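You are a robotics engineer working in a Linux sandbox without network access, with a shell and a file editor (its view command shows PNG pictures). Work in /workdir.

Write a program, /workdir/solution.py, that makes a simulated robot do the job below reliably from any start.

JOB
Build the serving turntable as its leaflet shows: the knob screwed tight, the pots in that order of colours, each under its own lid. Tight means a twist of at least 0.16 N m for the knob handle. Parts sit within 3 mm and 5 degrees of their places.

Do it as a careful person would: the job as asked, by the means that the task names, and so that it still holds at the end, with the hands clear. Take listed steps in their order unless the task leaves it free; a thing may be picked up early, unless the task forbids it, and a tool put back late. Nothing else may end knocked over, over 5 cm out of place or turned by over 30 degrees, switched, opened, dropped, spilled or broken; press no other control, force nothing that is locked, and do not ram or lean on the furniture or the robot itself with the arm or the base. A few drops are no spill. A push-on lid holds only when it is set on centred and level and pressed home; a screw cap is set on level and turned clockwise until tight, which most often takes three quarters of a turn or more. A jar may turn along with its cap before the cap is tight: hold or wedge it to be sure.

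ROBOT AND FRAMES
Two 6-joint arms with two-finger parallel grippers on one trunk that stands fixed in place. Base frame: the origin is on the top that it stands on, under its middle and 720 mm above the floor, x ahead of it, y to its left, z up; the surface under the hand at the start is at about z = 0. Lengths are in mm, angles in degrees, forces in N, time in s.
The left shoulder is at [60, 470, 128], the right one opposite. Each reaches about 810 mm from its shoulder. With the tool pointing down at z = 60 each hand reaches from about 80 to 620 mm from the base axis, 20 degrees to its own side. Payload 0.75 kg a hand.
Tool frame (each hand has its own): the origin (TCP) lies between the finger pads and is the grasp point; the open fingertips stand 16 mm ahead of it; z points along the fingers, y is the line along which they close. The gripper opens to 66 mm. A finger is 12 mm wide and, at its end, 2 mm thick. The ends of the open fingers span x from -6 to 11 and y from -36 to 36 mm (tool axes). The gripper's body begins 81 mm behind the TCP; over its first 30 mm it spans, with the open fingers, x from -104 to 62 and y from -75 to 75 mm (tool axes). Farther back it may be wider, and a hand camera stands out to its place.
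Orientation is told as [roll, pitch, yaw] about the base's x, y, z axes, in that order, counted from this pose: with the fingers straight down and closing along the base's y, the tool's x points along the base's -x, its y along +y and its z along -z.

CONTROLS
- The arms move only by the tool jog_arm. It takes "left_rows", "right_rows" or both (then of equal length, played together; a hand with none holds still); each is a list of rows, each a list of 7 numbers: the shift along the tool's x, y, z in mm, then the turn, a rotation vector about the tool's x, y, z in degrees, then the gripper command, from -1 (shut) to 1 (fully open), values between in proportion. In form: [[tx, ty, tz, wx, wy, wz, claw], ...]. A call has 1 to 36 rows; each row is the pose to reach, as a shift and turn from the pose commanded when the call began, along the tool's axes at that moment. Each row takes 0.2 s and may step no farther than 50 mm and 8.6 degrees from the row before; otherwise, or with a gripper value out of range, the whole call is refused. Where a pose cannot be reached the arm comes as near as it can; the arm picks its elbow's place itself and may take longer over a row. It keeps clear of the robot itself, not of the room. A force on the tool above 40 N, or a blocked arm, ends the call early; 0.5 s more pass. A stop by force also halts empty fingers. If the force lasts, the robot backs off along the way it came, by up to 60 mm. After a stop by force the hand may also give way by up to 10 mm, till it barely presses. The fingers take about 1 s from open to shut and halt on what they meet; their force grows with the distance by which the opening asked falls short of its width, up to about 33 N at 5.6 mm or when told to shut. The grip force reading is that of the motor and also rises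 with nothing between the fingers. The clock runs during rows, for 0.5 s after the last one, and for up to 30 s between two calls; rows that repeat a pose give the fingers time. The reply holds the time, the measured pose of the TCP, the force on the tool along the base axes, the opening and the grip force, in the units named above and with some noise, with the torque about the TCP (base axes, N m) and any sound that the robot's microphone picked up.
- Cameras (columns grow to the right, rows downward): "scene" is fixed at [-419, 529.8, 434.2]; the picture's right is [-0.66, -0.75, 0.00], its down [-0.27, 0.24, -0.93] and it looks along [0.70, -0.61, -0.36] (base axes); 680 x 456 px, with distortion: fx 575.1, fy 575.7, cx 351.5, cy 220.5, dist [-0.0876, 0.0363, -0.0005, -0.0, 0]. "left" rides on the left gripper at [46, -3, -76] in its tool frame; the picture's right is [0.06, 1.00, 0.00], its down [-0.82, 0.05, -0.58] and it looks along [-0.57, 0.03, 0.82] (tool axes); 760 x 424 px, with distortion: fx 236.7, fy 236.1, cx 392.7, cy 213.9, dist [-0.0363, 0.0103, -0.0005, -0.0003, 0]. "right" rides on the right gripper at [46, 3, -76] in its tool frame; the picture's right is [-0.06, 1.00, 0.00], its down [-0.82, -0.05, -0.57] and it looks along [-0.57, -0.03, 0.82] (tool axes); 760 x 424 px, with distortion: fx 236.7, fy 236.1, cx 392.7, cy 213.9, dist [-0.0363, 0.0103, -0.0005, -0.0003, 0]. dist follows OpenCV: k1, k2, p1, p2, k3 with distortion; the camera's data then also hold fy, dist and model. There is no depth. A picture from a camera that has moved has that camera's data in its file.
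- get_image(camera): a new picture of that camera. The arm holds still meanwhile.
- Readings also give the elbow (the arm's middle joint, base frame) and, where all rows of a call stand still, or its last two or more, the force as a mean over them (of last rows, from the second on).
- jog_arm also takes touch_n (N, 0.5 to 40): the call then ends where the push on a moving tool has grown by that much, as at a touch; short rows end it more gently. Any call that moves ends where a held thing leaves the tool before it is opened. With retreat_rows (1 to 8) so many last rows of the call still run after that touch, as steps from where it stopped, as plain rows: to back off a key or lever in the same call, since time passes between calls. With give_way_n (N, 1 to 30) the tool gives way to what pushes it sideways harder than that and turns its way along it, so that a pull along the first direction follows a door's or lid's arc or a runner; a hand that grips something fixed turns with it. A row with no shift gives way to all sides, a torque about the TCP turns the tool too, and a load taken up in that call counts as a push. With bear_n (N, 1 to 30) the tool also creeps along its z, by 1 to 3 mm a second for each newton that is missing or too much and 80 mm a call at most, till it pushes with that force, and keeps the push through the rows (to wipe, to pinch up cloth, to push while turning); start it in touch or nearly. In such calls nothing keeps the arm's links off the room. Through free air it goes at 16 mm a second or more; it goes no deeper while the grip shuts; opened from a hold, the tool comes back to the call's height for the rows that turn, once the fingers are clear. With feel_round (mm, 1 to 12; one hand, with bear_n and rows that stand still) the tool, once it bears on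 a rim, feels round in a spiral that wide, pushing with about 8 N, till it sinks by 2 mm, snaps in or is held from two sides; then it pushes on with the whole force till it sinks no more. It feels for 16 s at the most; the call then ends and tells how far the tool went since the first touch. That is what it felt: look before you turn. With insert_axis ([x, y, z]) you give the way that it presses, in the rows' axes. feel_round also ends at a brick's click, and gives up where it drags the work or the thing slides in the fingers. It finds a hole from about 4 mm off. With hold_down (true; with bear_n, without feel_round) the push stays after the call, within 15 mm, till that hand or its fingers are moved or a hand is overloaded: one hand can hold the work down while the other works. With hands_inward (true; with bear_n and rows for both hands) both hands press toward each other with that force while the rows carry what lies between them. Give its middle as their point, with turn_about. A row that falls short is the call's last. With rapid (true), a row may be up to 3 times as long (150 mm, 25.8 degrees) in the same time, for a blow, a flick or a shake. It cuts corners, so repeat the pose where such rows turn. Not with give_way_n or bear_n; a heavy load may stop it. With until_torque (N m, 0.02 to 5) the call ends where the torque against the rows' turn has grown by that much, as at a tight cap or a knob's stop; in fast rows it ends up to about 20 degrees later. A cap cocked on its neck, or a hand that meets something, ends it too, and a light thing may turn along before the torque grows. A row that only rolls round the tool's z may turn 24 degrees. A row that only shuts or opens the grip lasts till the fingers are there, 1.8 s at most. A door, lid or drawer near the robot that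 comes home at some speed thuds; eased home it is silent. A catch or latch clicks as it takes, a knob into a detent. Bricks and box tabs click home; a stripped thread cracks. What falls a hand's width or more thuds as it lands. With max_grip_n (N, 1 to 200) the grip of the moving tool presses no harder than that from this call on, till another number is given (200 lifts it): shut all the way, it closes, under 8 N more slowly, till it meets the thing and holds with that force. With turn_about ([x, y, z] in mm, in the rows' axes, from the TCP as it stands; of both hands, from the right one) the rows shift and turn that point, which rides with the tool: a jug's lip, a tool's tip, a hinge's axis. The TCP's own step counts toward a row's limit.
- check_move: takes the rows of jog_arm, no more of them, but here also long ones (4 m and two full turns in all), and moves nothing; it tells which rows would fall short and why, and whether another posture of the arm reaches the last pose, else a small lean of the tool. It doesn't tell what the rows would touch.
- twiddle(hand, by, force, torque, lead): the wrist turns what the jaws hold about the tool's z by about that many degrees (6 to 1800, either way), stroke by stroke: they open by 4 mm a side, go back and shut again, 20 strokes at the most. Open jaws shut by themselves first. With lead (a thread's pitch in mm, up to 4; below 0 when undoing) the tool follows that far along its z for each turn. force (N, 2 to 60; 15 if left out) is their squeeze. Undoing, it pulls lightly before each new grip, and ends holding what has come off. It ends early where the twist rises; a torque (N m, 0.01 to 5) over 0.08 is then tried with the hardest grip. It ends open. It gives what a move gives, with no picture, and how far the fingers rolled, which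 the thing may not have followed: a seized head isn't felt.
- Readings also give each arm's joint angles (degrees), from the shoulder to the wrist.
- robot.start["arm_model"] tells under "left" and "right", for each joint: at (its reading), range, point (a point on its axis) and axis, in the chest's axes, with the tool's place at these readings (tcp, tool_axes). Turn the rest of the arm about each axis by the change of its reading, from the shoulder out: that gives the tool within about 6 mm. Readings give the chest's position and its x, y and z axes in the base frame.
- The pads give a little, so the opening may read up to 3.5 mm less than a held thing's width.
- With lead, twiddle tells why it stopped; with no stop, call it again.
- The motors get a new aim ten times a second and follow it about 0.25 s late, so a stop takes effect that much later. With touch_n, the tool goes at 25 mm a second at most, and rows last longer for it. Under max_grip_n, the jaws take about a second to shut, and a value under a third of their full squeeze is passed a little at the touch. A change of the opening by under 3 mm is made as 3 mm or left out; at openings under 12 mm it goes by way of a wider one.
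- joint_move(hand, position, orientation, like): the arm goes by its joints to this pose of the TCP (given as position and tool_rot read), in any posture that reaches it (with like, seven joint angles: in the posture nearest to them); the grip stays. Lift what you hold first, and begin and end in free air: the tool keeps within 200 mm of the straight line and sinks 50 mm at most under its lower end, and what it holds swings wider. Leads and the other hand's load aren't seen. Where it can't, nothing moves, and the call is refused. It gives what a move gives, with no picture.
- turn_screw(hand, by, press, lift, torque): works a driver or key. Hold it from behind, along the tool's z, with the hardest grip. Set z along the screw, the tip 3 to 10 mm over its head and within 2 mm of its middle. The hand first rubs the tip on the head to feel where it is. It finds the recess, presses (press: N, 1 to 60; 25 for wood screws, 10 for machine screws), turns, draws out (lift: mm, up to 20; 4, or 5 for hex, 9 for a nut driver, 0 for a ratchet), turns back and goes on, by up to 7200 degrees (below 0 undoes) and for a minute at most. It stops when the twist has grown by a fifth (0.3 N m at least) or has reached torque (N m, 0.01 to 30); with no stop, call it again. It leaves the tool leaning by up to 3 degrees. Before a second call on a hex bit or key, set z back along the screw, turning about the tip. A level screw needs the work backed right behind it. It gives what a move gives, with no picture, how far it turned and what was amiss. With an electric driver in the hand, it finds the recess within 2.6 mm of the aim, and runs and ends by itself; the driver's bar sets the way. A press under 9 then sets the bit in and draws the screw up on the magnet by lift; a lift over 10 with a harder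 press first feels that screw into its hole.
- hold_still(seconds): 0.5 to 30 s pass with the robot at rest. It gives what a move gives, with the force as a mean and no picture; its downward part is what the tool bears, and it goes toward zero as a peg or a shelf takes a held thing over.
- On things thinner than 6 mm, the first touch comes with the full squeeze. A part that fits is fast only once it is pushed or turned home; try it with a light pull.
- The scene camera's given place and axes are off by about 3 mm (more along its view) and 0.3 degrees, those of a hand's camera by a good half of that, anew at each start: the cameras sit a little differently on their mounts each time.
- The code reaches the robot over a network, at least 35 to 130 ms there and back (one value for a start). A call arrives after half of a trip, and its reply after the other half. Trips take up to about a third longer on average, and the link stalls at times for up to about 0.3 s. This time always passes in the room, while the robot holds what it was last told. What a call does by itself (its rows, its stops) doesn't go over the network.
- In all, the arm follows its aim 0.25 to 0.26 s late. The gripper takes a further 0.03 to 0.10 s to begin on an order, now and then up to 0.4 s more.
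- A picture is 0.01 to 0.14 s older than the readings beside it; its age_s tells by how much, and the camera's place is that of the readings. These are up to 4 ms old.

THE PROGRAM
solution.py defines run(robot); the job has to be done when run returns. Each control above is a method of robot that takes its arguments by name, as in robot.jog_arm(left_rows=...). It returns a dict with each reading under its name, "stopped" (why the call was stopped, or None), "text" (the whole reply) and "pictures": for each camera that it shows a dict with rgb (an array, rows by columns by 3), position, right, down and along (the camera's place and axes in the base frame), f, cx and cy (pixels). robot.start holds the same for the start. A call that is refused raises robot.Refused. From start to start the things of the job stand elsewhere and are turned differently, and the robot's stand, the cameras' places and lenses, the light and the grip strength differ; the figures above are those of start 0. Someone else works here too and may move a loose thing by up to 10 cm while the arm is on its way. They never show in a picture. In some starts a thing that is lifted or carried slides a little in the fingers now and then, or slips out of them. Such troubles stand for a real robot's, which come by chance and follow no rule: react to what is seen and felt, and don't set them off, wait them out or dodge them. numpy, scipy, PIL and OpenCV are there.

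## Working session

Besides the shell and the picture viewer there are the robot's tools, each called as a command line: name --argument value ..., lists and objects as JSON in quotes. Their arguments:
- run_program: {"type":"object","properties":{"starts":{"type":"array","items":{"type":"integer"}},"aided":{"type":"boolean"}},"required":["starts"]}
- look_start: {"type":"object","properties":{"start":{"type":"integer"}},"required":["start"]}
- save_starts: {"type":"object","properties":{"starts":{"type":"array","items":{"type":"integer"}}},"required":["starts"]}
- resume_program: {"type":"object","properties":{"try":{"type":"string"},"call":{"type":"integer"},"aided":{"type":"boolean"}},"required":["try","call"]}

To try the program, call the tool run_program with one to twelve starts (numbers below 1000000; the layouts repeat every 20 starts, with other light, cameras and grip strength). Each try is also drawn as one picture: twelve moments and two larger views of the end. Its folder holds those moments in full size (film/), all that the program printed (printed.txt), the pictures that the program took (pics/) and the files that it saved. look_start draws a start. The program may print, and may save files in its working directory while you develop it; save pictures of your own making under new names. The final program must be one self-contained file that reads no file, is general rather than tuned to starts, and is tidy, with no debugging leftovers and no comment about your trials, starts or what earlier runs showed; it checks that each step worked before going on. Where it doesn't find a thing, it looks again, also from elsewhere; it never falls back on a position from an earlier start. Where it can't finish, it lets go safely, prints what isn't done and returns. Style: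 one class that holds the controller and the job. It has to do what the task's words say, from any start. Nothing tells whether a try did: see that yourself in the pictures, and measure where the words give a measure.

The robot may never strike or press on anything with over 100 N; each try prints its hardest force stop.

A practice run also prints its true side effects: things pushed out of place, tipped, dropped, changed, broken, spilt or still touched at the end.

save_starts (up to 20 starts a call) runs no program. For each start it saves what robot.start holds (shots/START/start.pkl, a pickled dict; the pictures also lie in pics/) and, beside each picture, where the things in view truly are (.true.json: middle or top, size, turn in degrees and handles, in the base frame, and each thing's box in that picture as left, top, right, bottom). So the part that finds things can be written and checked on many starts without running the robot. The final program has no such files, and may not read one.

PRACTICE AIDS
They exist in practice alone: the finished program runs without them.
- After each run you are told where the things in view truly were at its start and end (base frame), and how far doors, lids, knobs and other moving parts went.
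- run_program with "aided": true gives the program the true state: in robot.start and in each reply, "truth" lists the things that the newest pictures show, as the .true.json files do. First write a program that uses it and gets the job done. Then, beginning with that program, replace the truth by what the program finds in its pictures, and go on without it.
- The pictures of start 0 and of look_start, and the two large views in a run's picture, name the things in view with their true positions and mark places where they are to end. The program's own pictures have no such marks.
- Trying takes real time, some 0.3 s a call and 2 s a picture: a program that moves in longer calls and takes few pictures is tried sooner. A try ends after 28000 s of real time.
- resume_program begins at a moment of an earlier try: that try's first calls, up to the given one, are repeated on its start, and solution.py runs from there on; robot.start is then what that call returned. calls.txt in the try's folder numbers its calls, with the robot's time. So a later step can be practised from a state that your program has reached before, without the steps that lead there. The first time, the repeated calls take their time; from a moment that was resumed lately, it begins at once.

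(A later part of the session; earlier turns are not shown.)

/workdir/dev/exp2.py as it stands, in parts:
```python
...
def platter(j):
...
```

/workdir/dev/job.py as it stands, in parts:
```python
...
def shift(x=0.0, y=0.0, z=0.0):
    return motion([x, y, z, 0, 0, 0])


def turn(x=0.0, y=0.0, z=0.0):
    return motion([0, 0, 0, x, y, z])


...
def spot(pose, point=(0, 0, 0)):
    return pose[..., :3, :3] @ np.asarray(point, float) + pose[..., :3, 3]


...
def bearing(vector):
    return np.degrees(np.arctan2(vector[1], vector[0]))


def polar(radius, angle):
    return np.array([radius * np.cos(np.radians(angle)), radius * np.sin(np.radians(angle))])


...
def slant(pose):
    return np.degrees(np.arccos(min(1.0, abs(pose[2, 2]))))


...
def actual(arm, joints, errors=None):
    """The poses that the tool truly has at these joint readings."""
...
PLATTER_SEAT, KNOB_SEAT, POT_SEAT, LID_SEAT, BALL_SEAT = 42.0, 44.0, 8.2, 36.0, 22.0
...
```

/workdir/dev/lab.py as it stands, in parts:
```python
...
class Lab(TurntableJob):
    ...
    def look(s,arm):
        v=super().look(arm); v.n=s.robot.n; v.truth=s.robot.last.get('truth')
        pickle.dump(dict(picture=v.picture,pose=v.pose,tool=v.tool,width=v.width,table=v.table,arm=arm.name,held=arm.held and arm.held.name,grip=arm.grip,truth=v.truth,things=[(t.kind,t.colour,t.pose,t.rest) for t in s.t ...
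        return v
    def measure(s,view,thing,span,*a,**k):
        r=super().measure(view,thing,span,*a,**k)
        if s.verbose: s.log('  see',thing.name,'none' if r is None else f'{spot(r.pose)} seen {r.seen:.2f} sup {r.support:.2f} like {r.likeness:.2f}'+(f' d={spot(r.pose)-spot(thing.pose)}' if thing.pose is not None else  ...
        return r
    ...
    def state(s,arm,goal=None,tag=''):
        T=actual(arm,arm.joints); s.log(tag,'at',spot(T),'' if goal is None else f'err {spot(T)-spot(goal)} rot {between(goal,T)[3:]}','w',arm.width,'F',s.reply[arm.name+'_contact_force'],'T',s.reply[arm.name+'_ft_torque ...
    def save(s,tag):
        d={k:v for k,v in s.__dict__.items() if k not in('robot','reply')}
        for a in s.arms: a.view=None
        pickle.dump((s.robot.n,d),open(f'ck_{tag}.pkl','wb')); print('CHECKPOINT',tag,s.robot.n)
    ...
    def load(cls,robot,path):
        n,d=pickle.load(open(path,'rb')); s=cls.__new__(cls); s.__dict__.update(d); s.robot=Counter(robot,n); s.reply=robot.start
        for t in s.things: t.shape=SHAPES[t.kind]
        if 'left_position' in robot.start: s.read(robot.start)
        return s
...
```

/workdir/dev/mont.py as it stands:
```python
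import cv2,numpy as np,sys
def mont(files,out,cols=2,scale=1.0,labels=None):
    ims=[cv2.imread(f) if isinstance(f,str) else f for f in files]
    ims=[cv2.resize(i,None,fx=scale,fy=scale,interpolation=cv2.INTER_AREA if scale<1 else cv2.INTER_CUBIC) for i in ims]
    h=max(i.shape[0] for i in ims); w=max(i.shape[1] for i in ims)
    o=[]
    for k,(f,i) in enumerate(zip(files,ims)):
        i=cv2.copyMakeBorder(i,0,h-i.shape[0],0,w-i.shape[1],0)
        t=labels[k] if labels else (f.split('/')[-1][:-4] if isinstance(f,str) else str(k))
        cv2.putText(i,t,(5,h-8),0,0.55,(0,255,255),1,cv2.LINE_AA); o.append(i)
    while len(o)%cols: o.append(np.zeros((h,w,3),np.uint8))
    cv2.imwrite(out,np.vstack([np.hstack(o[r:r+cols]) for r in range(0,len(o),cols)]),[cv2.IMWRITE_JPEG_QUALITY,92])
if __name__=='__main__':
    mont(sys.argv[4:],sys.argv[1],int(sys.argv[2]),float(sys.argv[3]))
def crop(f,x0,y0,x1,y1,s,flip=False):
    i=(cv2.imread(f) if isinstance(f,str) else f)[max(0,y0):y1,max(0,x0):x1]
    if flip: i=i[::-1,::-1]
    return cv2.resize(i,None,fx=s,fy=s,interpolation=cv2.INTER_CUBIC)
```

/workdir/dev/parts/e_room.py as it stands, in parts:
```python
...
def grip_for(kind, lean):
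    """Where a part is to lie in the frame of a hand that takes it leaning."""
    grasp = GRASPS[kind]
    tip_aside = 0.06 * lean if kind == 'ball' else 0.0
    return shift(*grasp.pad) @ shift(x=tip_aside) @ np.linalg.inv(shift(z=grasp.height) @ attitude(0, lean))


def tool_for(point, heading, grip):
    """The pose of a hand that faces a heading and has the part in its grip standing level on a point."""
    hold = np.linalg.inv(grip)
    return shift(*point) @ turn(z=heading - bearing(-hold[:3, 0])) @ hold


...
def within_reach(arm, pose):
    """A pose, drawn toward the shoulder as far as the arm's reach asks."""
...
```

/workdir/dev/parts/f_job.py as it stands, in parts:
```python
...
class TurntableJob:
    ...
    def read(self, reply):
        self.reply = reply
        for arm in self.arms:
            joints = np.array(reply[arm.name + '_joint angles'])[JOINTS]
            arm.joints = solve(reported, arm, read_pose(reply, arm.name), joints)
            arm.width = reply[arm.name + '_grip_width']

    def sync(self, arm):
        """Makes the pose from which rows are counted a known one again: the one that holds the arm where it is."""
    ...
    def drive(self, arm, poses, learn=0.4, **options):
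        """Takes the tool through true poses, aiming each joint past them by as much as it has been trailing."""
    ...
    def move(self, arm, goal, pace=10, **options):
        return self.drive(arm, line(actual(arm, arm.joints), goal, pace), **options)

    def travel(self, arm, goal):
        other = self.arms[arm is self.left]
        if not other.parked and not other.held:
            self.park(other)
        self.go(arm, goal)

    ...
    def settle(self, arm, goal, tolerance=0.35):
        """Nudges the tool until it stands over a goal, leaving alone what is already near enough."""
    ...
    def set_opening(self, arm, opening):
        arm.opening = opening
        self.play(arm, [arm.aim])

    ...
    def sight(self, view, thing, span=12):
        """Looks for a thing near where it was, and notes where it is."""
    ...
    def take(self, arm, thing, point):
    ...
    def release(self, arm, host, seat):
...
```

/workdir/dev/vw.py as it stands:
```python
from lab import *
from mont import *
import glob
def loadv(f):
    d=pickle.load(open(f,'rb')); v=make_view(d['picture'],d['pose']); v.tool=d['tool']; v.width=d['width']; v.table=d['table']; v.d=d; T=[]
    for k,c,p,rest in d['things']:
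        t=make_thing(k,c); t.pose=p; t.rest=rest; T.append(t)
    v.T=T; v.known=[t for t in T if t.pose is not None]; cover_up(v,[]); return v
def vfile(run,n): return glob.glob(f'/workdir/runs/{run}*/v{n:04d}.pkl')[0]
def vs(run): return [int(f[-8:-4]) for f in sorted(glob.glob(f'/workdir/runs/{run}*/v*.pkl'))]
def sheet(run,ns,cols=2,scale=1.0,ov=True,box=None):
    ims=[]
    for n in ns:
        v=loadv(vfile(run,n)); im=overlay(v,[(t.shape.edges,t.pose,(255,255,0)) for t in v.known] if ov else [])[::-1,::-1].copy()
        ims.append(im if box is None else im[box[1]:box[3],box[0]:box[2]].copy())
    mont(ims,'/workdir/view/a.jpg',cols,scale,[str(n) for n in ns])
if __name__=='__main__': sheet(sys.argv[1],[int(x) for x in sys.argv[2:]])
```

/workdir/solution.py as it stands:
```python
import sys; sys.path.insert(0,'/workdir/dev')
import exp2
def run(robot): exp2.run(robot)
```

```bash
cd /workdir/dev && cat > exp3.py <<'E'
from lab import *
def feel(j,a,r,force):
    ax=(actual(a,a.joints)[:3,:3].T@(0,0,-1)).tolist(); t0=j.reply['clock']
    j.read(j.robot.jog_arm(**{a.name+'_rows':[[0,0,0,0,0,0,2*a.opening/66-1]]*3},bear_n=force,feel_round=r,insert_axis=ax))
    print('   feel %.1fs'%(j.reply['clock']-t0),j.reply['stopped'],[l[:200] for l in j.reply['text'].split('\n') if 'fel' in l.lower() or 'touch' in l.lower()][:2])
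def spiral(j,a,top,R=2.4,turns=3):
    n=int(turns*11); P=[shift(*polar(R*np.sqrt((i+1)/n),360*turns*np.sqrt((i+1)/n)),0)@top for i in range(n)]
    j.drive(a,P,learn=0)
def run(robot):
    j=Lab.load(robot,'/workdir/runs/011_start1/ck_over.pkl'); L,R=j.arms
    T=actual(L,L.joints); goal=shift(z=-(j.platter.pose[2,3]-42))@T
    j.move(L,shift(z=47)@goal,4); j.state(L,goal,'down'); feel(j,L,3,6); j.state(L,goal,'felt')
    j.sync(L); j.state(L,goal,'synced')
    if actual(L,L.joints)[2,3]-goal[2,3]>30: return
    j.move(L,shift(z=30)@actual(L,L.joints),5); j.state(L,goal,'up'); ref=actual(L,L.joints); goal=shift(z=goal[2,3]-ref[2,3])@ref
    for k in range(10):
        off=polar(1.5,72*k+30*(k//5)); g=shift(*off)@goal
        j.move(L,shift(z=30)@goal,6,learn=0); j.move(L,shift(z=52)@goal,6); j.move(L,shift(z=48)@g,3); j.settle(L,shift(z=48)@g)
        j.move(L,shift(z=41)@g,3,learn=0); j.state(L,goal,f'{k} off {off}')
        if actual(L,L.joints)[2,3]-goal[2,3]<42.5: continue
        if k<5: spiral(j,L,shift(z=40)@g)
        else: feel(j,L,3,6); j.sync(L)
        j.state(L,goal,'   after')
        if actual(L,L.joints)[2,3]-goal[2,3]>42.5: j.move(L,shift(z=50)@goal,3,learn=0); j.settle(L,shift(z=48)@goal); j.move(L,shift(z=41)@goal,3,learn=0); feel(j,L,3,6); j.sync(L)
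    j.move(L,shift(z=-2)@goal,6,learn=0); j.state(L,goal,'seated')
    j.release(L,j.base,np.linalg.inv(j.base.pose)@shift(*j.base.pose[:2,3],42)@turn(z=bearing(j.platter.pose[:3,0]))); j.measure(j.look(L),j.platter,10,(5,5,3,2,2,5)); j.sync(L); j.save('platter')
E
sed -i 's/exp2/exp3/g' ../solution.py
```

```text
(no output)
```

resume_program --try "011_start1" --call 235

```text
start 1: the program ran to its end; ended at 380 s after 3 calls; force stops 0; side effects: tt platter is still touched; picture: runs/012_start1/film.png
truly, at the start (base frame, mm): turntable base middle [343.0, -9.0, 50.0], turned -100.0 degrees; steel ball middle [153.0, 276.0, 21.0], turned -84.0 degrees; steel ball middle [159.0, 225.0, 21.0], turned -84.0 degrees; steel ball middle [164.0, 173.0, 21.0], turned -84.0 degrees; steel ball middle [170.0, 121.0, 21.0], turned -84.0 degrees; steel ball middle [176.0, 70.0, 21.0], turned -84.0 degrees; platter middle [358.0, 283.0, 22.0], turned -97.0 degrees; relish pot middle [410.0, -177.0, 21.0], turned -81.0 degrees; pot lid middle [153.0, -366.0, 16.0], turned -86.0 degrees; relish pot middle [536.0, -142.0, 21.0], turned -73.0 degrees; pot lid middle [154.0, -120.0, 16.0], turned -97.0 degrees; relish pot middle [323.0, -178.0, 21.0], turned -81.0 degrees; pot lid middle [375.0, -346.0, 16.0], turned -98.0 degrees; relish pot middle [504.0, -266.0, 21.0], turned -91.0 degrees; pot lid middle [177.0, -230.0, 16.0], turned -60.0 degrees; relish pot middle [421.0, -255.0, 21.0], turned -95.0 degrees
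truly, at the end (base frame, mm): turntable base middle [343.0, -9.0, 50.0], turned -100.0 degrees; steel ball middle [286.0, 39.0, 32.0], turned -89.0 degrees; steel ball middle [355.0, 65.0, 32.0], turned -76.0 degrees; steel ball middle [273.0, -35.0, 32.0], turned -115.0 degrees; steel ball middle [413.0, 16.0, 32.0], turned -32.0 degrees; steel ball middle [330.0, -83.0, 32.0], turned -109.0 degrees; steel ball middle [401.0, -57.0, 32.0], turned -104.0 degrees; platter middle [344.0, -13.0, 98.0], turned -130.0 degrees; relish pot middle [410.0, -177.0, 21.0], turned -81.0 degrees; pot lid middle [153.0, -366.0, 16.0], turned -86.0 degrees; relish pot middle [536.0, -142.0, 21.0], turned -73.0 degrees; pot lid middle [154.0, -120.0, 16.0], turned -97.0 degrees; relish pot middle [323.0, -178.0, 21.0], turned -81.0 degrees; pot lid middle [375.0, -346.0, 16.0], turned -98.0 degrees; relish pot middle [504.0, -266.0, 21.0], turned -91.0 degrees; pot lid middle [177.0, -230.0, 16.0], turned -60.0 degrees
[236|370s] down at [347.5 -19.5 123.7] err [ 0.   0.  49.2] rot [ 0.1 -0.1 -0.1] w 37.4 F [6.6, -10.9, -1.7] T [0.16, 0.09, 0.0]
  [237] jog_arm STOP stopped in row 3 (left hand): it sank and bears again, or is held from two sides; the commanded pose is now the measured one | e the first touch: [0.9, -3.7, -12.8] chest position: [0.1, 0.1, 128.0] chest axes: [[1.0, 0.0, 0.0], [0.0, 1.0, 0.0], [0.0, 0.0, 1.0]] stopped in row 3 (left hand): it sank and bears again, or is held from two sides; the commanded pose is now the measured one
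   feel 8.3s stopped in row 3 (left hand): it sank and bears again, or is held from two sides; the commanded pose is now the measured one ['the left tool went since the first touch: [0.9, -3.7, -12.8]']
[237|379s] felt at [348.5 -24.  107.1] err [ 1.  -4.5 32.6] rot [ 0.4 -2.9 -0.5] w 36.7 F [-1.2, 0.5, 1.9] T [-0.01, -0.09, 0.06]
[238|380s] synced at [348.5 -24.  107.1] err [ 1.  -4.5 32.6] rot [ 0.4 -2.9 -0.5] w 36.7 F [-1.7, 3.3, -4.8] T [-0.05, -0.07, -0.01]
```

```bash
cd /workdir/dev && python - <<'E'
s=open('exp3.py').read()
i=s.index('def run(')
s=s[:i]+'''def run(robot):
    j=Lab.load(robot,'/workdir/runs/011_start1/ck_over.pkl'); L,R=j.arms
    T=actual(L,L.joints); goal=shift(-1,0.5,-(j.platter.pose[2,3]-42))@T; h=lambda: actual(L,L.joints)[2,3]-goal[2,3]
    for k in range(12):
        off=polar(1.5,72*k+30*(k//5))*(k>0); g=shift(*off)@goal
        j.move(L,shift(z=52)@goal,6); j.move(L,shift(z=48)@g,3); j.settle(L,shift(z=48)@g)
        j.move(L,shift(z=40)@g,3,learn=0); j.state(L,goal,f'{k} off {off}')
        for n in range(3):
            if h()<42.5: break
            spiral(j,L,shift(z=40)@g); j.state(L,goal,'   spiral')
        if h()<42.5:
            j.move(L,shift(z=28)@goal,4,learn=0); j.state(L,goal,'   deeper')
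            if k==0: goal=shift(*(spot(actual(L,L.joints))-spot(goal))[:2])@goal
    j.move(L,shift(z=-2)@goal,6,learn=0); j.state(L,goal,'seated')
    j.release(L,j.base,np.linalg.inv(j.base.pose)@shift(*j.base.pose[:2,3],42)@turn(z=bearing(j.platter.pose[:3,0]))); j.measure(j.look(L),j.platter,10,(5,5,3,2,2,5)); j.sync(L); j.save('platter')
'''
open('exp3.py','w').write(s)
E
```

```text
(no output)
```

resume_program --try "011_start1" --call 235

```text
start 1: the program ran to its end; ended at 566 s after 117 calls; force stops 0; side effects: none; picture: runs/013_start1/film.png
truly, at the start (base frame, mm): turntable base middle [343.0, -9.0, 50.0], turned -100.0 degrees; steel ball middle [153.0, 276.0, 21.0], turned -84.0 degrees; steel ball middle [159.0, 225.0, 21.0], turned -84.0 degrees; steel ball middle [164.0, 173.0, 21.0], turned -84.0 degrees; steel ball middle [170.0, 121.0, 21.0], turned -84.0 degrees; steel ball middle [176.0, 70.0, 21.0], turned -84.0 degrees; platter middle [358.0, 283.0, 22.0], turned -97.0 degrees; relish pot middle [410.0, -177.0, 21.0], turned -81.0 degrees; pot lid middle [153.0, -366.0, 16.0], turned -86.0 degrees; relish pot middle [536.0, -142.0, 21.0], turned -73.0 degrees; pot lid middle [154.0, -120.0, 16.0], turned -97.0 degrees; relish pot middle [323.0, -178.0, 21.0], turned -81.0 degrees; pot lid middle [375.0, -346.0, 16.0], turned -98.0 degrees; relish pot middle [504.0, -266.0, 21.0], turned -91.0 degrees; pot lid middle [177.0, -230.0, 16.0], turned -60.0 degrees; relish pot middle [421.0, -255.0, 21.0], turned -95.0 degrees
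truly, at the end (base frame, mm): turntable base middle [342.0, -7.0, 50.0], turned -100.0 degrees; platter middle [342.0, -8.0, 64.0], turned -133.0 degrees; relish pot middle [410.0, -177.0, 21.0], turned -81.0 degrees; pot lid middle [153.0, -366.0, 16.0], turned -86.0 degrees; relish pot middle [536.0, -142.0, 21.0], turned -73.0 degrees; pot lid middle [154.0, -120.0, 16.0], turned -97.0 degrees; relish pot middle [323.0, -178.0, 21.0], turned -81.0 degrees; pot lid middle [375.0, -346.0, 16.0], turned -98.0 degrees; relish pot middle [504.0, -266.0, 21.0], turned -91.0 degrees; pot lid middle [177.0, -230.0, 16.0], turned -60.0 degrees; relish pot middle [421.0, -255.0, 21.0], turned -95.0 degrees; pot lid middle [321.0, -260.0, 16.0], turned -79.0 degrees; knob handle middle [513.0, -354.0, 27.0], turned -71.0 degrees; turntable leaflet middle [596.0, 123.0, 133.0], turned -90.0 degrees; ball block middle [160.0, 196.0, 8.0], turned -84.0 degrees
.1 -0.5 -0.1] w 36.4 F [7.1, -12.9, -0.3] T [0.13, 0.11, -0.01]
[297|479s]    spiral at [347.5 -20.6 114.7] err [ 1.1 -1.2 40.2] rot [ 0.1 -0.1  0.1] w 36.4 F [1.3, -5.6, -4.5] T [-0.07, -0.1, 0.02]
[298|481s]    deeper at [346.3 -19.6 104.2] err [-0.1 -0.3 29.6] rot [ 0.1 -0.5 -0. ] w 36.4 F [6.8, -13.0, -1.8] T [0.13, 0.11, 0.0]
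[307|492s] 6 off [-0.3  1.5] at [345.7 -18.7 112.9] err [-0.7  0.6 38.4] rot [ 0.2 -0.  -0.1] w 36.4 F [1.0, -2.7, -0.2] T [0.13, 0.12, -0.02]
[308|493s]    deeper at [345.7 -19.5 102.1] err [-0.7 -0.1 27.6] rot [ 0.1  0.  -0.2] w 36.4 F [1.6, -1.7, 0.7] T [0.17, 0.1, 0.02]
[311|498s] 7 off [-1.5  0.2] at [345.3 -19.7 112.9] err [-1.1 -0.3 38.3] rot [-0.1  0.  -0.1] w 36.4 F [1.1, -1.5, 0.4] T [0.21, 0.03, 0.03]
[312|500s]    deeper at [346.  -19.7 102.9] err [-0.5 -0.4 28.3] rot [-0.1  0.1  0. ] w 36.4 F [-1.5, 0.0, 1.5] T [0.28, 0.07, 0.01]
[321|511s] 8 off [-0.6 -1.4] at [345.9 -20.2 114.5] err [-0.5 -0.8 40. ] rot [ 0.1  0.  -0.1] w 36.4 F [8.4, -12.5, -2.0] T [0.14, 0.12, 0.02]
[322|513s]    deeper at [346.7 -19.3 100.1] err [ 0.3  0.1 25.5] rot [ 0.   0.2 -0.3] w 36.4 F [0.3, -2.4, -0.4] T [0.16, 0.1, 0.05]
[329|523s] 9 off [ 1.1 -1. ] at [347.9 -20.  117.1] err [ 1.5 -0.6 42.5] rot [ 0.2 -0.2 -0.1] w 36.4 F [7.1, -12.4, -0.4] T [0.22, 0.1, 0.02]
[330|530s]    spiral at [346.7 -20.6 114.2] err [ 0.2 -1.2 39.6] rot [-0.1  0.1 -0. ] w 36.4 F [2.8, -7.7, -2.7] T [0.14, 0.09, 0.04]
[331|532s]    deeper at [346.5 -20.  104.4] err [ 0.1 -0.7 29.9] rot [-0.1 -0.3  0. ] w 36.4 F [6.8, -11.6, -2.1] T [0.17, 0.13, 0.04]
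[340|543s] 10 off [0.7 1.3] at [347.  -18.7 117.4] err [ 0.6  0.7 42.9] rot [-0.1 -0.4  0.3] w 36.4 F [6.8, -11.8, -0.3] T [0.13, 0.06, 0.02]
[341|550s]    spiral at [347.  -19.6 114.1] err [ 0.6 -0.3 39.6] rot [ 0.1  0.1 -0. ] w 36.4 F [5.7, -12.8, -1.8] T [0.13, 0.03, 0.02]
[342|552s]    deeper at [346.2 -19.4 104.8] err [-0.2 -0.1 30.3] rot [ 0.1  0.  -0.2] w 36.4 F [6.4, -10.9, -1.8] T [0.16, 0.11, 0.02]
[346|557s] 11 off [-1.   1.1] at [345.7 -18.1 115.3] err [-0.7  1.3 40.8] rot [-0.  -0.2  0. ] w 36.4 F [1.8, -3.8, -0.1] T [0.09, 0.11, 0.0]
[347|559s]    deeper at [346.2 -19.1 104.6] err [-0.3  0.2 30. ] rot [-0.1  0.  -0.1] w 36.4 F [0.1, -1.4, 0.7] T [0.2, 0.15, -0.01]
[348|561s] seated at [346.2 -18.5  74.2] err [-0.2  0.8 -0.4] rot [0.1 0.1 0. ] w 36.4 F [-0.4, 1.3, 0.8] T [0.14, 0.07, -0.03]
[351|565s]   see platter [343.4 -13.8  41.5] seen 0.52 sup 0.77 like 0.46 d=[-0.1  2.5 -0.5]
CHECKPOINT platter 352
```

```bash
cd /workdir/dev && tail -2 ../runs/013_start1/calls.txt; grep -c spiral ../runs/013_start1/printed.txt; cat > exp4.py <<'E'
from lab import *
from exp3 import spiral
def run(robot):
    j=Lab.load(robot,'/workdir/runs/013_start1/ck_platter.pkl'); L,R=j.arms; R.parked=False
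    j.things=[t for t in j.things if t.kind!='ball']
    seat=shift(z=KNOB_SEAT); point=spot(j.platter.pose@seat)
    j.take(R,j.knob,point); j.state(R,tag='taken lean %.0f'%slant(actual(R,R.joints))); j.look(R)
    h=bearing(point-R.shoulder)+110
    j.travel(R,within_reach(R,shift(z=40)@tool_for(point,h,R.grip)))
    v=j.look(R); j.sight(v,j.platter,8); point=spot(j.platter.pose@seat); goal=tool_for(point,h,R.grip)
    j.move(R,shift(z=17)@goal,5); j.settle(R,shift(z=17)@goal); j.state(R,goal,'over'); v=j.look(R); j.sight(v,j.platter,8); j.sync(R); j.save('knobover')
    for z in(12,8,4,0):
        j.move(R,shift(z=z)@goal,3,learn=0); j.state(R,goal,f'z{z}')
        if actual(R,R.joints)[2,3]-goal[2,3]>z+3: break
    j.look(R); z=actual(R,R.joints)[2,3]-goal[2,3]
    for k in range(5):
        for d in range(0,220,55):
            P=[shift(z=z-3)@tool_for(point,h-d-a,R.grip) for a in np.linspace(0,55,9)[1:]]
            ok=j.drive(R,P,learn=0,until_torque=0.25); z=actual(R,R.joints)[2,3]-goal[2,3]; j.state(R,shift(z=0)@tool_for(point,h-d-55,R.grip),f'stroke {k} {d+55} lag6 {R.aim[5]-R.joints[5]:.2f}')
            if not ok: break
        j.set_opening(R,44); v=j.look(R); j.measure(v,j.platter,8)
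        if not ok: break
        j.drive(R,[shift(z=z)@tool_for(point,h-a,R.grip) for a in np.linspace(220,0,30)]); j.settle(R,shift(z=z)@goal); j.set_opening(R,0)
    R.held=None; j.move(R,shift(z=30)@actual(R,R.joints)); j.look(R)
E
sed -i 's/exp3/exp4/g' ../solution.py
```

```text
351 564.8 s get_image
352 565.8 s joint_move
7
```

resume_program --try "013_start1" --call 352

```text
start 1: the program ran to its end; ended at 732 s after 94 calls; force stops 0; side effects: tt handle is still touched; picture: runs/014_start1/film.png
truly, at the start (base frame, mm): turntable base middle [343.0, -9.0, 50.0], turned -100.0 degrees; steel ball middle [153.0, 276.0, 21.0], turned -84.0 degrees; steel ball middle [159.0, 225.0, 21.0], turned -84.0 degrees; steel ball middle [164.0, 173.0, 21.0], turned -84.0 degrees; steel ball middle [170.0, 121.0, 21.0], turned -84.0 degrees; steel ball middle [176.0, 70.0, 21.0], turned -84.0 degrees; platter middle [358.0, 283.0, 22.0], turned -97.0 degrees; relish pot middle [410.0, -177.0, 21.0], turned -81.0 degrees; pot lid middle [153.0, -366.0, 16.0], turned -86.0 degrees; relish pot middle [536.0, -142.0, 21.0], turned -73.0 degrees; pot lid middle [154.0, -120.0, 16.0], turned -97.0 degrees; relish pot middle [323.0, -178.0, 21.0], turned -81.0 degrees; pot lid middle [375.0, -346.0, 16.0], turned -98.0 degrees; relish pot middle [504.0, -266.0, 21.0], turned -91.0 degrees; pot lid middle [177.0, -230.0, 16.0], turned -60.0 degrees; relish pot middle [421.0, -255.0, 21.0], turned -95.0 degrees
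truly, at the end (base frame, mm): turntable base middle [339.0, -6.0, 64.0], turned -107.0 degrees; platter middle [338.0, -6.0, 79.0], turned -141.0 degrees; relish pot middle [410.0, -177.0, 21.0], turned -81.0 degrees; pot lid middle [153.0, -366.0, 16.0], turned -86.0 degrees; relish pot middle [536.0, -142.0, 21.0], turned -73.0 degrees; pot lid middle [154.0, -120.0, 16.0], turned -97.0 degrees; relish pot middle [323.0, -178.0, 21.0], turned -81.0 degrees; pot lid middle [375.0, -346.0, 16.0], turned -98.0 degrees; relish pot middle [504.0, -266.0, 21.0], turned -91.0 degrees; pot lid middle [177.0, -230.0, 16.0], turned -60.0 degrees; relish pot middle [421.0, -255.0, 21.0], turned -95.0 degrees; pot lid middle [321.0, -260.0, 16.0], turned -79.0 degrees; knob handle middle [340.0, -5.0, 133.0], turned 69.0 degrees; rosette middle [280.0, 530.0, 8.0], turned -90.0 degrees; rosette middle [220.0, 530.0, 8.0], turned -90.0 degrees; rosette middle [340.0, 530.0, 8.0], turned -90.0 degrees
0.  -0.3 -0.1] w 30.7 F [5.7, 7.7, 1.0] T [-0.2, 0.06, 0.02]
[397|640s] stroke 1 165 lag6 0.31 at [339.3 -11.1 134.5] err [-3.   3.2  7.6] rot [-0.2 -0.2 -0.6] w 30.7 F [-9.1, -14.8, 0.1] T [0.21, -0.13, 0.01]
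[398|642s] stroke 1 220 lag6 0.16 at [340.1  -9.3 134. ] err [-2.5  4.   7.1] rot [-0.5  0.3 -0.4] w 30.4 F [-0.3, 1.3, -0.3] T [0.03, -0.03, 0.07]
[400|643s]   see platter [341.7 -10.3  41.5] seen 0.39 sup 0.80 like 0.63 d=[-1.7  3.6 -0.5]
[409|660s] stroke 2 55 lag6 0.24 at [342.7 -14.4 132.2] err [-1.2  0.6  5.3] rot [ 0.5 -0.4 -0.2] w 29.6 F [6.3, 12.5, 1.8] T [-0.31, 0.3, 0.06]
[410|664s] stroke 2 110 lag6 0.18 at [339.4 -14.  132. ] err [-3.4  1.   5.1] rot [-0.  -0.5 -0.4] w 29.6 F [0.1, 0.2, -4.6] T [0.13, -0.16, 0.05]
[411|666s] stroke 2 165 lag6 0.31 at [338.  -11.6 131.6] err [-4.3  2.7  4.7] rot [-0.3 -0.1 -0.7] w 29.6 F [-6.7, -9.1, 0.1] T [-0.45, 0.08, 0.06]
[412|669s] stroke 2 220 lag6 0.06 at [339.1  -8.7 131.4] err [-3.5  4.6  4.5] rot [-0.5  0.3 -0.5] w 29.4 F [-0.4, 2.0, -0.1] T [-0.03, -0.02, 0.09]
[414|670s]   see platter [341.3 -11.4  41.5] seen 0.41 sup 0.80 like 0.65 d=[-2.   2.6 -0.5]
[417|681s] stroke 3 55 lag6 0.23 at [342.1 -15.1 131.1] err [-1.8 -0.1  4.2] rot [ 0.2 -0.2 -0.2] w 29.4 F [-1.3, 1.1, -0.1] T [0.23, -0.37, 0.06]
[418|683s] stroke 3 110 lag6 0.39 at [339.7 -14.1 130.6] err [-3.1  0.9  3.7] rot [-0.  -0.1 -0.6] w 29.4 F [2.1, 5.2, 1.5] T [-0.08, -0.04, 0.04]
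[419|686s] stroke 3 165 lag6 0.53 at [337.7 -11.1 130.1] err [-4.6  3.1  3.2] rot [-0.5 -0.1 -0.9] w 29.4 F [-10.7, -13.0, 0.0] T [0.12, -0.15, 0.04]
[420|688s] stroke 3 220 lag6 0.46 at [339.  -8. 130.] err [-3.6  5.3  3.1] rot [-0.6  0.4 -0.9] w 29.1 F [-3.6, -1.6, -0.2] T [-0.03, -0.01, 0.07]
[422|689s]   see platter [342.  -10.1  41.4] seen 0.41 sup 0.80 like 0.66 d=[-1.4  3.9 -0.6]
[431|707s] stroke 4 55 lag6 0.68 at [340.8 -16.6 129.7] err [-3.1 -1.5  2.8] rot [-0.1 -0.2 -0.7] w 29.1 F [-4.4, -4.3, 0.0] T [0.21, -0.42, 0.03]
[432|709s] stroke 4 110 lag6 0.22 at [336.9 -14.8 129.5] err [-6.   0.2  2.6] rot [-0.1  0.  -0.7] w 29.1 F [0.7, 2.2, -2.4] T [-0.12, 0.32, 0.0]
[433|712s] stroke 4 165 lag6 0.34 at [335.7 -11.5 128.9] err [-6.6  2.7  2. ] rot [-0.6  0.  -0.9] w 28.9 F [-6.9, -6.5, 0.1] T [-0.34, -0.05, 0.03]
[434|714s] stroke 4 220 lag6 0.39 at [337.3  -8.  128.8] err [-5.3  5.3  1.9] rot [-0.6  0.6 -1. ] w 28.9 F [-1.1, 2.6, 1.7] T [-0.03, -0.11, 0.09]
[436|715s]   see platter [339.7 -10.7  41.4] seen 0.41 sup 0.80 like 0.57 d=[-3.7  3.3 -0.6]
```

```bash
cd /workdir/dev && head -22 ../runs/014_start1/printed.txt | cut -c1-200; tail -2 ../runs/014_start1/printed.txt | cut -c1-200; python -c "
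from vw import *
n=vs('014'); print(n); sheet('014',n[:6],2,0.9)"
```

```text
[355|573s]   see knob [ 511.4 -364.    -2.1] seen 1.00 sup 0.79 like 0.48 d=[ 2.7 -1.1 -2.1]
[364|584s] taken lean 0 at [ 507.6 -362.4   50.8]  w 30.4 F [-0.1, -0.6, -4.1] T [0.08, -0.17, 0.0]
[368|594s]   see platter [343.3 -14.1  41.6] seen 0.41 sup 0.86 like 0.65 d=[-0.1  2.2 -0.4]
[375|602s] over at [344.1 -14.7 145.7] err [-0.3 -0.5 18.8] rot [-0.1 -0.   0.3] w 30.4 F [0.1, 0.9, 1.6] T [-0.19, 0.05, 0.0]
[376|602s]   see platter [343.4 -14.   41.6] seen 0.37 sup 0.86 like 0.62 d=[ 0.   0.1 -0.4]
CHECKPOINT knobover 377
[378|605s] z12 at [344.  -15.2 140.5] err [-0.4 -0.9 13.6] rot [0.2 0.1 0.4] w 30.7 F [6.2, 10.7, 3.4] T [-0.18, 0.18, 0.01]
[379|606s] z8 at [345.  -15.5 139.7] err [ 0.6 -1.3 12.8] rot [0.5 0.4 0.3] w 30.7 F [1.7, 1.9, 10.8] T [-0.25, 0.17, -0.01]
[381|609s] stroke 0 55 lag6 0.25 at [343.8 -16.  138.8] err [-0.  -1.  11.9] rot [ 0.2 -0.2 -0.1] w 30.4 F [-2.1, -1.8, -3.3] T [0.1, -0.11, 0.02]
[382|611s] stroke 0 110 lag6 0.20 at [341.6 -15.2 137.1] err [-1.3 -0.1 10.2] rot [ 0.2 -0.4 -0.3] w 30.4 F [4.8, 6.7, 1.2] T [-0.1, 0.03, 0.03]
[383|614s] stroke 0 165 lag6 0.39 at [342.9 -14.9 136. ] err [ 0.6 -0.7  9.1] rot [-0.1 -0.4 -0.3] w 30.7 F [-5.4, -10.1, 0.5] T [0.06, -0.1, 0.07]
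[384|616s] stroke 0 220 lag6 0.56 at [342.9 -15.  135.8] err [ 0.3 -1.7  8.9] rot [ 0.  -0.1 -0.4] w 30.7 F [-7.1, -11.9, 0.1] T [0.27, -0.25, 0.01]
[386|617s]   see platter [342.3 -14.2  41.3] seen 0.41 sup 0.79 like 0.63 d=[-1.  -0.2 -0.7]
[395|635s] stroke 1 55 lag6 0.41 at [343.6 -16.5 135. ] err [-0.3 -1.5  8.1] rot [ 0.2 -0.2 -0.2] w 30.7 F [-6.4, -6.2, -8.6] T [0.22, -0.22, 0.06]
[396|637s] stroke 1 110 lag6 -0.01 at [340.2 -14.  134.9] err [-2.6  1.1  8. ] rot [-0.  -0.3 -0.1] w 30.7 F [5.7, 7.7, 1.0] T [-0.2, 0.06, 0.02]
[397|640s] stroke 1 165 lag6 0.31 at [339.3 -11.1 134.5] err [-3.   3.2  7.6] rot [-0.2 -0.2 -0.6] w 30.7 F [-9.1, -14.8, 0.1] T [0.21, -0.13, 0.01]
[398|642s] stroke 1 220 lag6 0.16 at [340.1  -9.3 134. ] err [-2.5  4.   7.1] rot [-0.5  0.3 -0.4] w 30.4 F [-0.3, 1.3, -0.3] T [0.03, -0.03, 0.07]
[400|643s]   see platter [341.7 -10.3  41.5] seen 0.39 sup 0.80 like 0.63 d=[-1.7  3.6 -0.5]
[409|660s] stroke 2 55 lag6 0.24 at [342.7 -14.4 132.2] err [-1.2  0.6  5.3] rot [ 0.5 -0.4 -0.2] w 29.6 F [6.3, 12.5, 1.8] T [-0.31, 0.3, 0.06]
[410|664s] stroke 2 110 lag6 0.18 at [339.4 -14.  132. ] err [-3.4  1.   5.1] rot [-0.  -0.5 -0.4] w 29.6 F [0.1, 0.2, -4.6] T [0.13, -0.16, 0.05]
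[411|666s] stroke 2 165 lag6 0.31 at [338.  -11.6 131.6] err [-4.3  2.7  4.7] rot [-0.3 -0.1 -0.7] w 29.6 F [-6.7, -9.1, 0.1] T [-0.45, 0.08, 0.06]
[412|669s] stroke 2 220 lag6 0.06 at [339.1  -8.7 131.4] err [-3.5  4.6  4.5] rot [-0.5  0.3 -0.5] w 29.4 F [-0.4, 2.0, -0.1] T [-0.03, -0.02, 0.09]
[434|714s] stroke 4 220 lag6 0.39 at [337.3  -8.  128.8] err [-5.3  5.3  1.9] rot [-0.6  0.6 -1. ] w 28.9 F [-1.1, 2.6, 1.7] T [-0.03, -0.11, 0.09]
[436|715s]   see platter [339.7 -10.7  41.4] seen 0.41 sup 0.80 like 0.57 d=[-3.7  3.3 -0.6]
[355, 365, 368, 376, 380, 386, 400, 414, 422, 436, 446]
```

View /workdir/view/a.jpg

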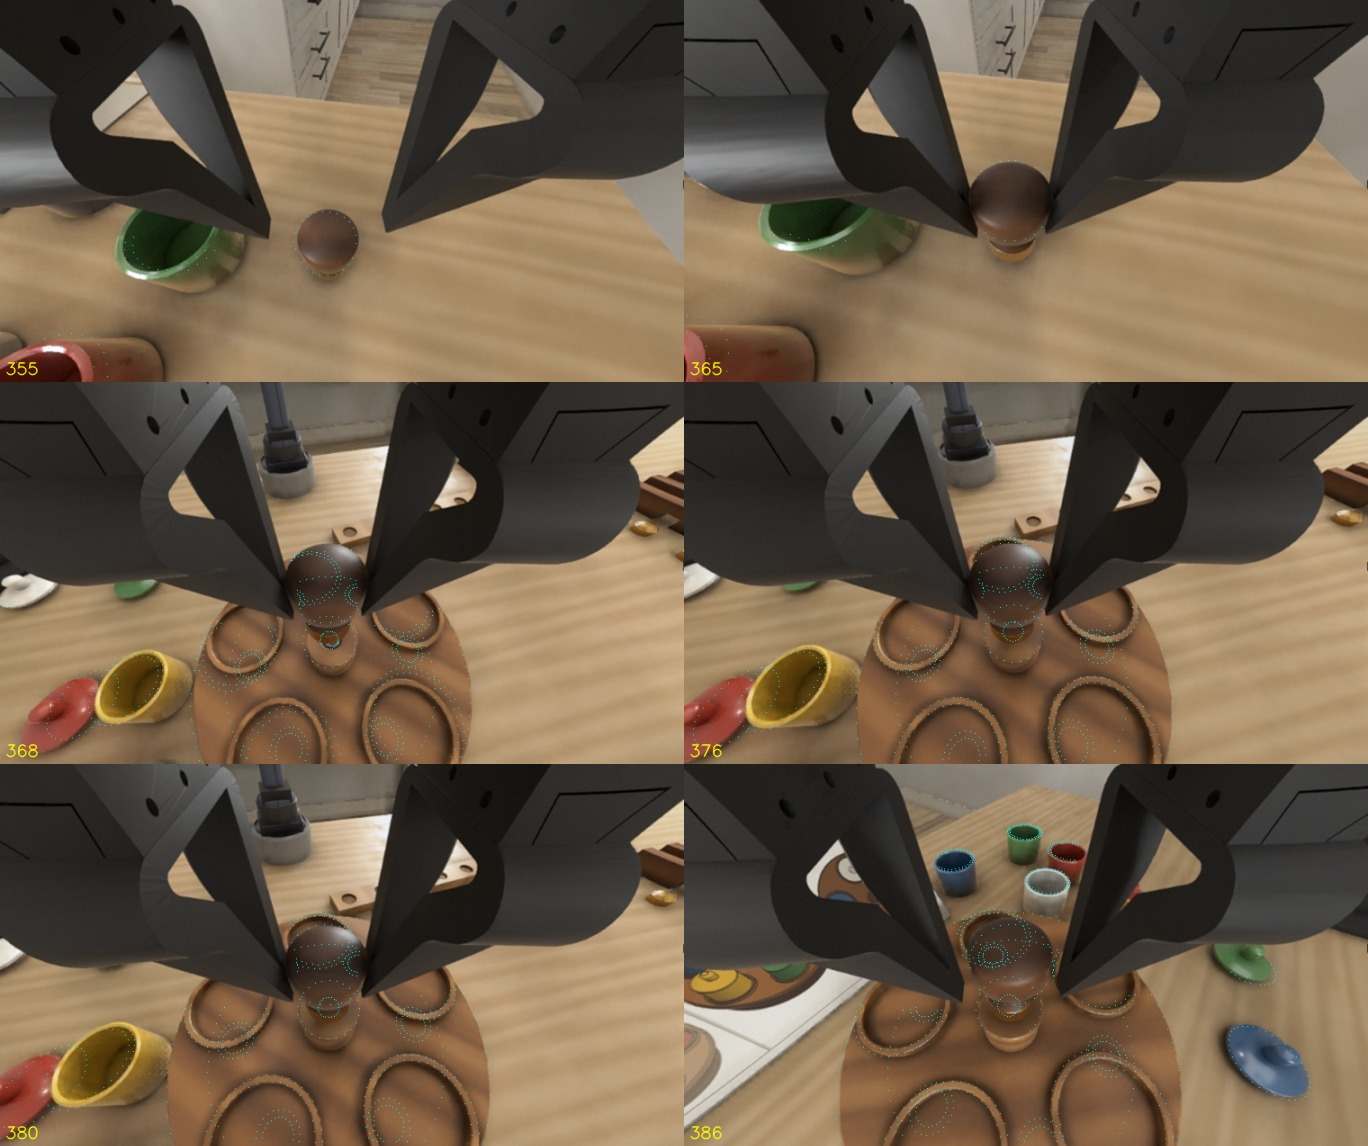

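```bash
cd /workdir/dev && cat > exp5.py <<'E'
from lab import *
def run(robot):
    j=Lab.load(robot,'/workdir/runs/014_start1/ck_knobover.pkl'); L,R=j.arms
    seat=shift(z=KNOB_SEAT); point=spot(j.platter.pose@seat); h=bearing(point-R.shoulder)+110; goal=tool_for(point,h,R.grip); print(R.grip)
    j.move(R,shift(z=10)@goal,3,learn=0); j.state(R,goal,'down')
    j.drive(R,[shift(z=10-a/220)@tool_for(point,h-a,R.grip) for a in np.linspace(0,220,30)[1:]],learn=0); j.state(R,goal,'first')
    j.set_opening(R,46); R.held=None; j.knob.host=j.platter; j.knob.seat=shift(z=54); j.knob.rest=shift(z=96)
    for k in range(4):
        v=j.look(R); j.sight(v,j.platter,8); r=j.measure(v,j.knob,4,(1,1,6,.3,.3,20)); point=spot(j.platter.pose@seat)
        z=r.pose[2,3]-86 if r else 8
        g=shift(z=z)@tool_for(point,h-60,grip_for('knob',0)); j.move(R,g,30); j.settle(R,g); j.state(R,g,'set')
        t0=time.time(); c0=j.reply['clock']; j.read(j.robot.twiddle(hand='right',by=1080,force=20,torque=0.25,lead=1.25)); print('twiddle',time.time()-t0,j.reply['clock']-c0,j.reply['text'][-420:].replace('\n',' | ')); j.state(R,g,'after'); j.sync(R); R.opening=46
        if 'twist' in j.reply['text'] or j.robot.n>440: break
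    v=j.look(R); j.sight(v,j.platter,8); r=j.measure(v,j.knob,4,(1,1,6,.3,.3,20))
    j.set_opening(R,52); j.move(R,shift(z=40)@actual(R,R.joints)); j.look(R); j.sync(R); j.save('knob')
E
sed -i 's/exp4/exp5/g' ../solution.py; sed -i "s/print(f'  \[{s.n}\] {k} STOP',r.get('stopped'),'|',r\['text'\]\[-260:\].replace('\\\\n',' '))/print(f'  [{s.n}] {k} STOP',r.get('stopped') or r['text'][-200:])/" lab.py; grep -n STOP lab.py
```

```text
12:            if r.get('stopped') or 'reach' in r.get('text',''): print(f'  [{s.n}] {k} STOP',r.get('stopped') or r['text'][-200:])
```

resume_program --try "014_start1" --call 377

```text
start 1: the program ran to its end; ended at 880 s after 68 calls; force stops 0; side effects: none; picture: runs/015_start1/film.png
truly, at the start (base frame, mm): turntable base middle [343.0, -9.0, 50.0], turned -100.0 degrees; steel ball middle [153.0, 276.0, 21.0], turned -84.0 degrees; steel ball middle [159.0, 225.0, 21.0], turned -84.0 degrees; steel ball middle [164.0, 173.0, 21.0], turned -84.0 degrees; steel ball middle [170.0, 121.0, 21.0], turned -84.0 degrees; steel ball middle [176.0, 70.0, 21.0], turned -84.0 degrees; platter middle [358.0, 283.0, 22.0], turned -97.0 degrees; relish pot middle [410.0, -177.0, 21.0], turned -81.0 degrees; pot lid middle [153.0, -366.0, 16.0], turned -86.0 degrees; relish pot middle [536.0, -142.0, 21.0], turned -73.0 degrees; pot lid middle [154.0, -120.0, 16.0], turned -97.0 degrees; relish pot middle [323.0, -178.0, 21.0], turned -81.0 degrees; pot lid middle [375.0, -346.0, 16.0], turned -98.0 degrees; relish pot middle [504.0, -266.0, 21.0], turned -91.0 degrees; pot lid middle [177.0, -230.0, 16.0], turned -60.0 degrees; relish pot middle [421.0, -255.0, 21.0], turned -95.0 degrees
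truly, at the end (base frame, mm): turntable base middle [335.0, -15.0, 50.0], turned -99.0 degrees; platter middle [335.0, -13.0, 64.0], turned 79.0 degrees; relish pot middle [410.0, -177.0, 21.0], turned -81.0 degrees; pot lid middle [153.0, -366.0, 16.0], turned -86.0 degrees; relish pot middle [536.0, -142.0, 21.0], turned -73.0 degrees; pot lid middle [154.0, -120.0, 16.0], turned -97.0 degrees; relish pot middle [323.0, -178.0, 21.0], turned -81.0 degrees; pot lid middle [375.0, -346.0, 16.0], turned -98.0 degrees; relish pot middle [504.0, -266.0, 21.0], turned -91.0 degrees; pot lid middle [177.0, -230.0, 16.0], turned -60.0 degrees; relish pot middle [421.0, -255.0, 21.0], turned -95.0 degrees; pot lid middle [321.0, -260.0, 16.0], turned -79.0 degrees; knob handle middle [335.0, -15.0, 120.0], turned -36.0 degrees; rosette middle [280.0, 530.0, 8.0], turned -90.0 degrees; rosette middle [220.0, 530.0, 8.0], turned -90.0 degrees; rosette middle [340.0, 530.0, 8.0], turned -90.0 degrees
 -0.6 -0.2]
[424|800s]   see knob none
  [425] jog_arm STOP der); short by 24.0 mm and 7.0 degrees)
right joints allow a turn about the tool's z of: [0.0, -350.0]
chest position: [0.1, 0.1, 128.0]
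chest axes: [[1.0, 0.0, 0.0], [0.0, 1.0, 0.0], [0.0, 0.0, 1.0]]
  [427] jog_arm STOP lder); short by 3.0 mm and 5.0 degrees)
right joints allow a turn about the tool's z of: [0.0, -350.0]
chest position: [0.1, 0.1, 128.0]
chest axes: [[1.0, 0.0, 0.0], [0.0, 1.0, 0.0], [0.0, 0.0, 1.0]]
  [429] jog_arm STOP lder); short by 3.0 mm and 4.0 degrees)
right joints allow a turn about the tool's z of: [0.0, -350.0]
chest position: [0.1, 0.1, 128.0]
chest axes: [[1.0, 0.0, 0.0], [0.0, 1.0, 0.0], [0.0, 0.0, 1.0]]
  [431] jog_arm STOP lder); short by 3.0 mm and 5.0 degrees)
right joints allow a turn about the tool's z of: [0.0, -350.0]
chest position: [0.1, 0.1, 128.0]
chest axes: [[1.0, 0.0, 0.0], [0.0, 1.0, 0.0], [0.0, 0.0, 1.0]]
  [433] jog_arm STOP lder); short by 4.0 mm and 5.0 degrees)
right joints allow a turn about the tool's z of: [0.0, -350.0]
chest position: [0.1, 0.1, 128.0]
chest axes: [[1.0, 0.0, 0.0], [0.0, 1.0, 0.0], [0.0, 0.0, 1.0]]
  [435] jog_arm STOP lder); short by 4.0 mm and 5.0 degrees)
right joints allow a turn about the tool's z of: [0.0, -350.0]
chest position: [0.1, 0.1, 128.0]
chest axes: [[1.0, 0.0, 0.0], [0.0, 1.0, 0.0], [0.0, 0.0, 1.0]]
  [437] jog_arm STOP lder); short by 4.0 mm and 4.0 degrees)
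right joints allow a turn about the tool's z of: [0.0, -350.0]
chest position: [0.1, 0.1, 128.0]
chest axes: [[1.0, 0.0, 0.0], [0.0, 1.0, 0.0], [0.0, 0.0, 1.0]]
[438|815s] set at [333.5 -22.5 111.6] err [ -6.1  -6.3 -24.4] rot [  -1.6   -2.2 -133.4] w 46.3 F [-3.8, -5.0, -1.6] T [0.18, -0.11, 0.01]
twiddle 42.24384069442749 60.09999999999991 _tool_rot: [-5.1, 0.7, -118.1] | right_contact_force: [-2.1, -2.8, -0.4] | right_mean force: [-0.65, -0.59, 0.4] | right_ft_torque: [0.03, 0.02, -0.01] | right_grip_width: 65.8 | right_finger_force: 0.2 | right_joint angles: [57.6, 37.9, 0.0, 57.4, 5.2, 84.4, 175.2] | right_elbow: [184.2, -275.0, 328.0] | chest position: [0.1, 0.1, 128.0] | chest axes: [[1.0, 0.0, 0.0], [0.0, 1.0, 0.0], [0.0, 0.0, 1.0]] | fingers rolled: 45.0 | strokes: 3
[439|875s] after at [334.1 -20.8  97.7] err [ -5.5  -4.5 -38.3] rot [  -0.3   -2.8 -133.1] w 65.8 F [-2.1, -2.8, -0.4] T [0.03, 0.02, -0.01]
[441|876s]   see platter [335.1 -20.9  42. ] seen 0.30 sup 0.86 like 0.53 d=[-4.5 -4.6 -0. ]
[441|876s]   see knob none
CHECKPOINT knob 445
```

```bash
cd /workdir/dev && head -32 ../runs/015_start1/printed.txt | grep -v "^chest\|^right joints" | sed 's/right_tool_rot.*right_ft/ft/; s/_tool_rot.*right_ft/ft/; s/| right_elbow.*1.0\]\]//' | cut -c1-330; python -c "
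from vw import *
n=vs('015'); print(n); sheet('015',n[:4],2,0.9,False)"
```

```text
[[-1.  -0.2 -0.  -1. ]
 [-0.2  1.   0.   0. ]
 [ 0.   0.  -1.  40.9]
 [ 0.   0.   0.   1. ]]
[378|605s] down at [344.2 -15.3 140.3] err [-0.2 -1.2 13.4] rot [0.4 0.2 0.3] w 30.7 F [6.3, 9.5, 4.5] T [-0.16, 0.14, 0.04]
[379|612s] first at [343.  -14.1 135.8] err [-1.4  0.   8.9] rot [  -0.4   -0.  -140.3] w 30.7 F [-6.6, -11.3, -1.1] T [0.33, -0.27, 0.06]
[381|613s]   see platter [343.4 -13.7  41.5] seen 0.37 sup 0.83 like 0.63 d=[ 0.   0.3 -0.5]
[381|613s]   see knob none
[387|625s] set at [343.2 -13.6 135.8] err [-0.2  0.1 -0.2] rot [ 0.5 -0.3 -0.2] w 45.8 F [6.0, 9.9, 1.8] T [-0.14, 0.11, 0.01]
  [388] twiddle STOP the arm has no room for the strokes
twiddle 29.904276609420776 33.39999999999998 _rot: [-3.7, 2.5, -118.1] | right_contact_force: [1.4, 4.0, 0.8] | right_ft_torque: [-0.19, 0.07, 0.0] | right_grip_width: 23.9 | right_finger_force: 20.5 | right_joint angles: [57.7, 38.1, 0.0, 56.0, 3.9, 83.6, 175.3]  | fingers rolled: 203.0 | strokes: 5 | stopped: the arm has no ro
[388|658s] after at [341.8 -16.1 102.9] err [ -1.5  -2.4 -33.1] rot [   1.2   -0.3 -133.2] w 23.9 F [1.4, 4.0, 0.8] T [-0.19, 0.07, 0.0]
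[390|659s]   see platter [343.2 -14.1  41.8] seen 0.29 sup 0.81 like 0.49 d=[-0.2 -0.4 -0.2]
[390|659s]   see knob none
  [391] jog_arm STOP der); short by 12.0 mm and 3.0 degrees)
  [393] jog_arm STOP lder); short by 3.0 mm and 5.0 degrees)
  [395] jog_arm STOP lder); short by 3.0 mm and 4.0 degrees)
  [397] jog_arm STOP der); short by 22.0 mm and 5.0 degrees)
  [399] jog_arm STOP der); short by 23.0 mm and 5.0 degrees)
[381, 390, 407, 424, 441, 444]
```

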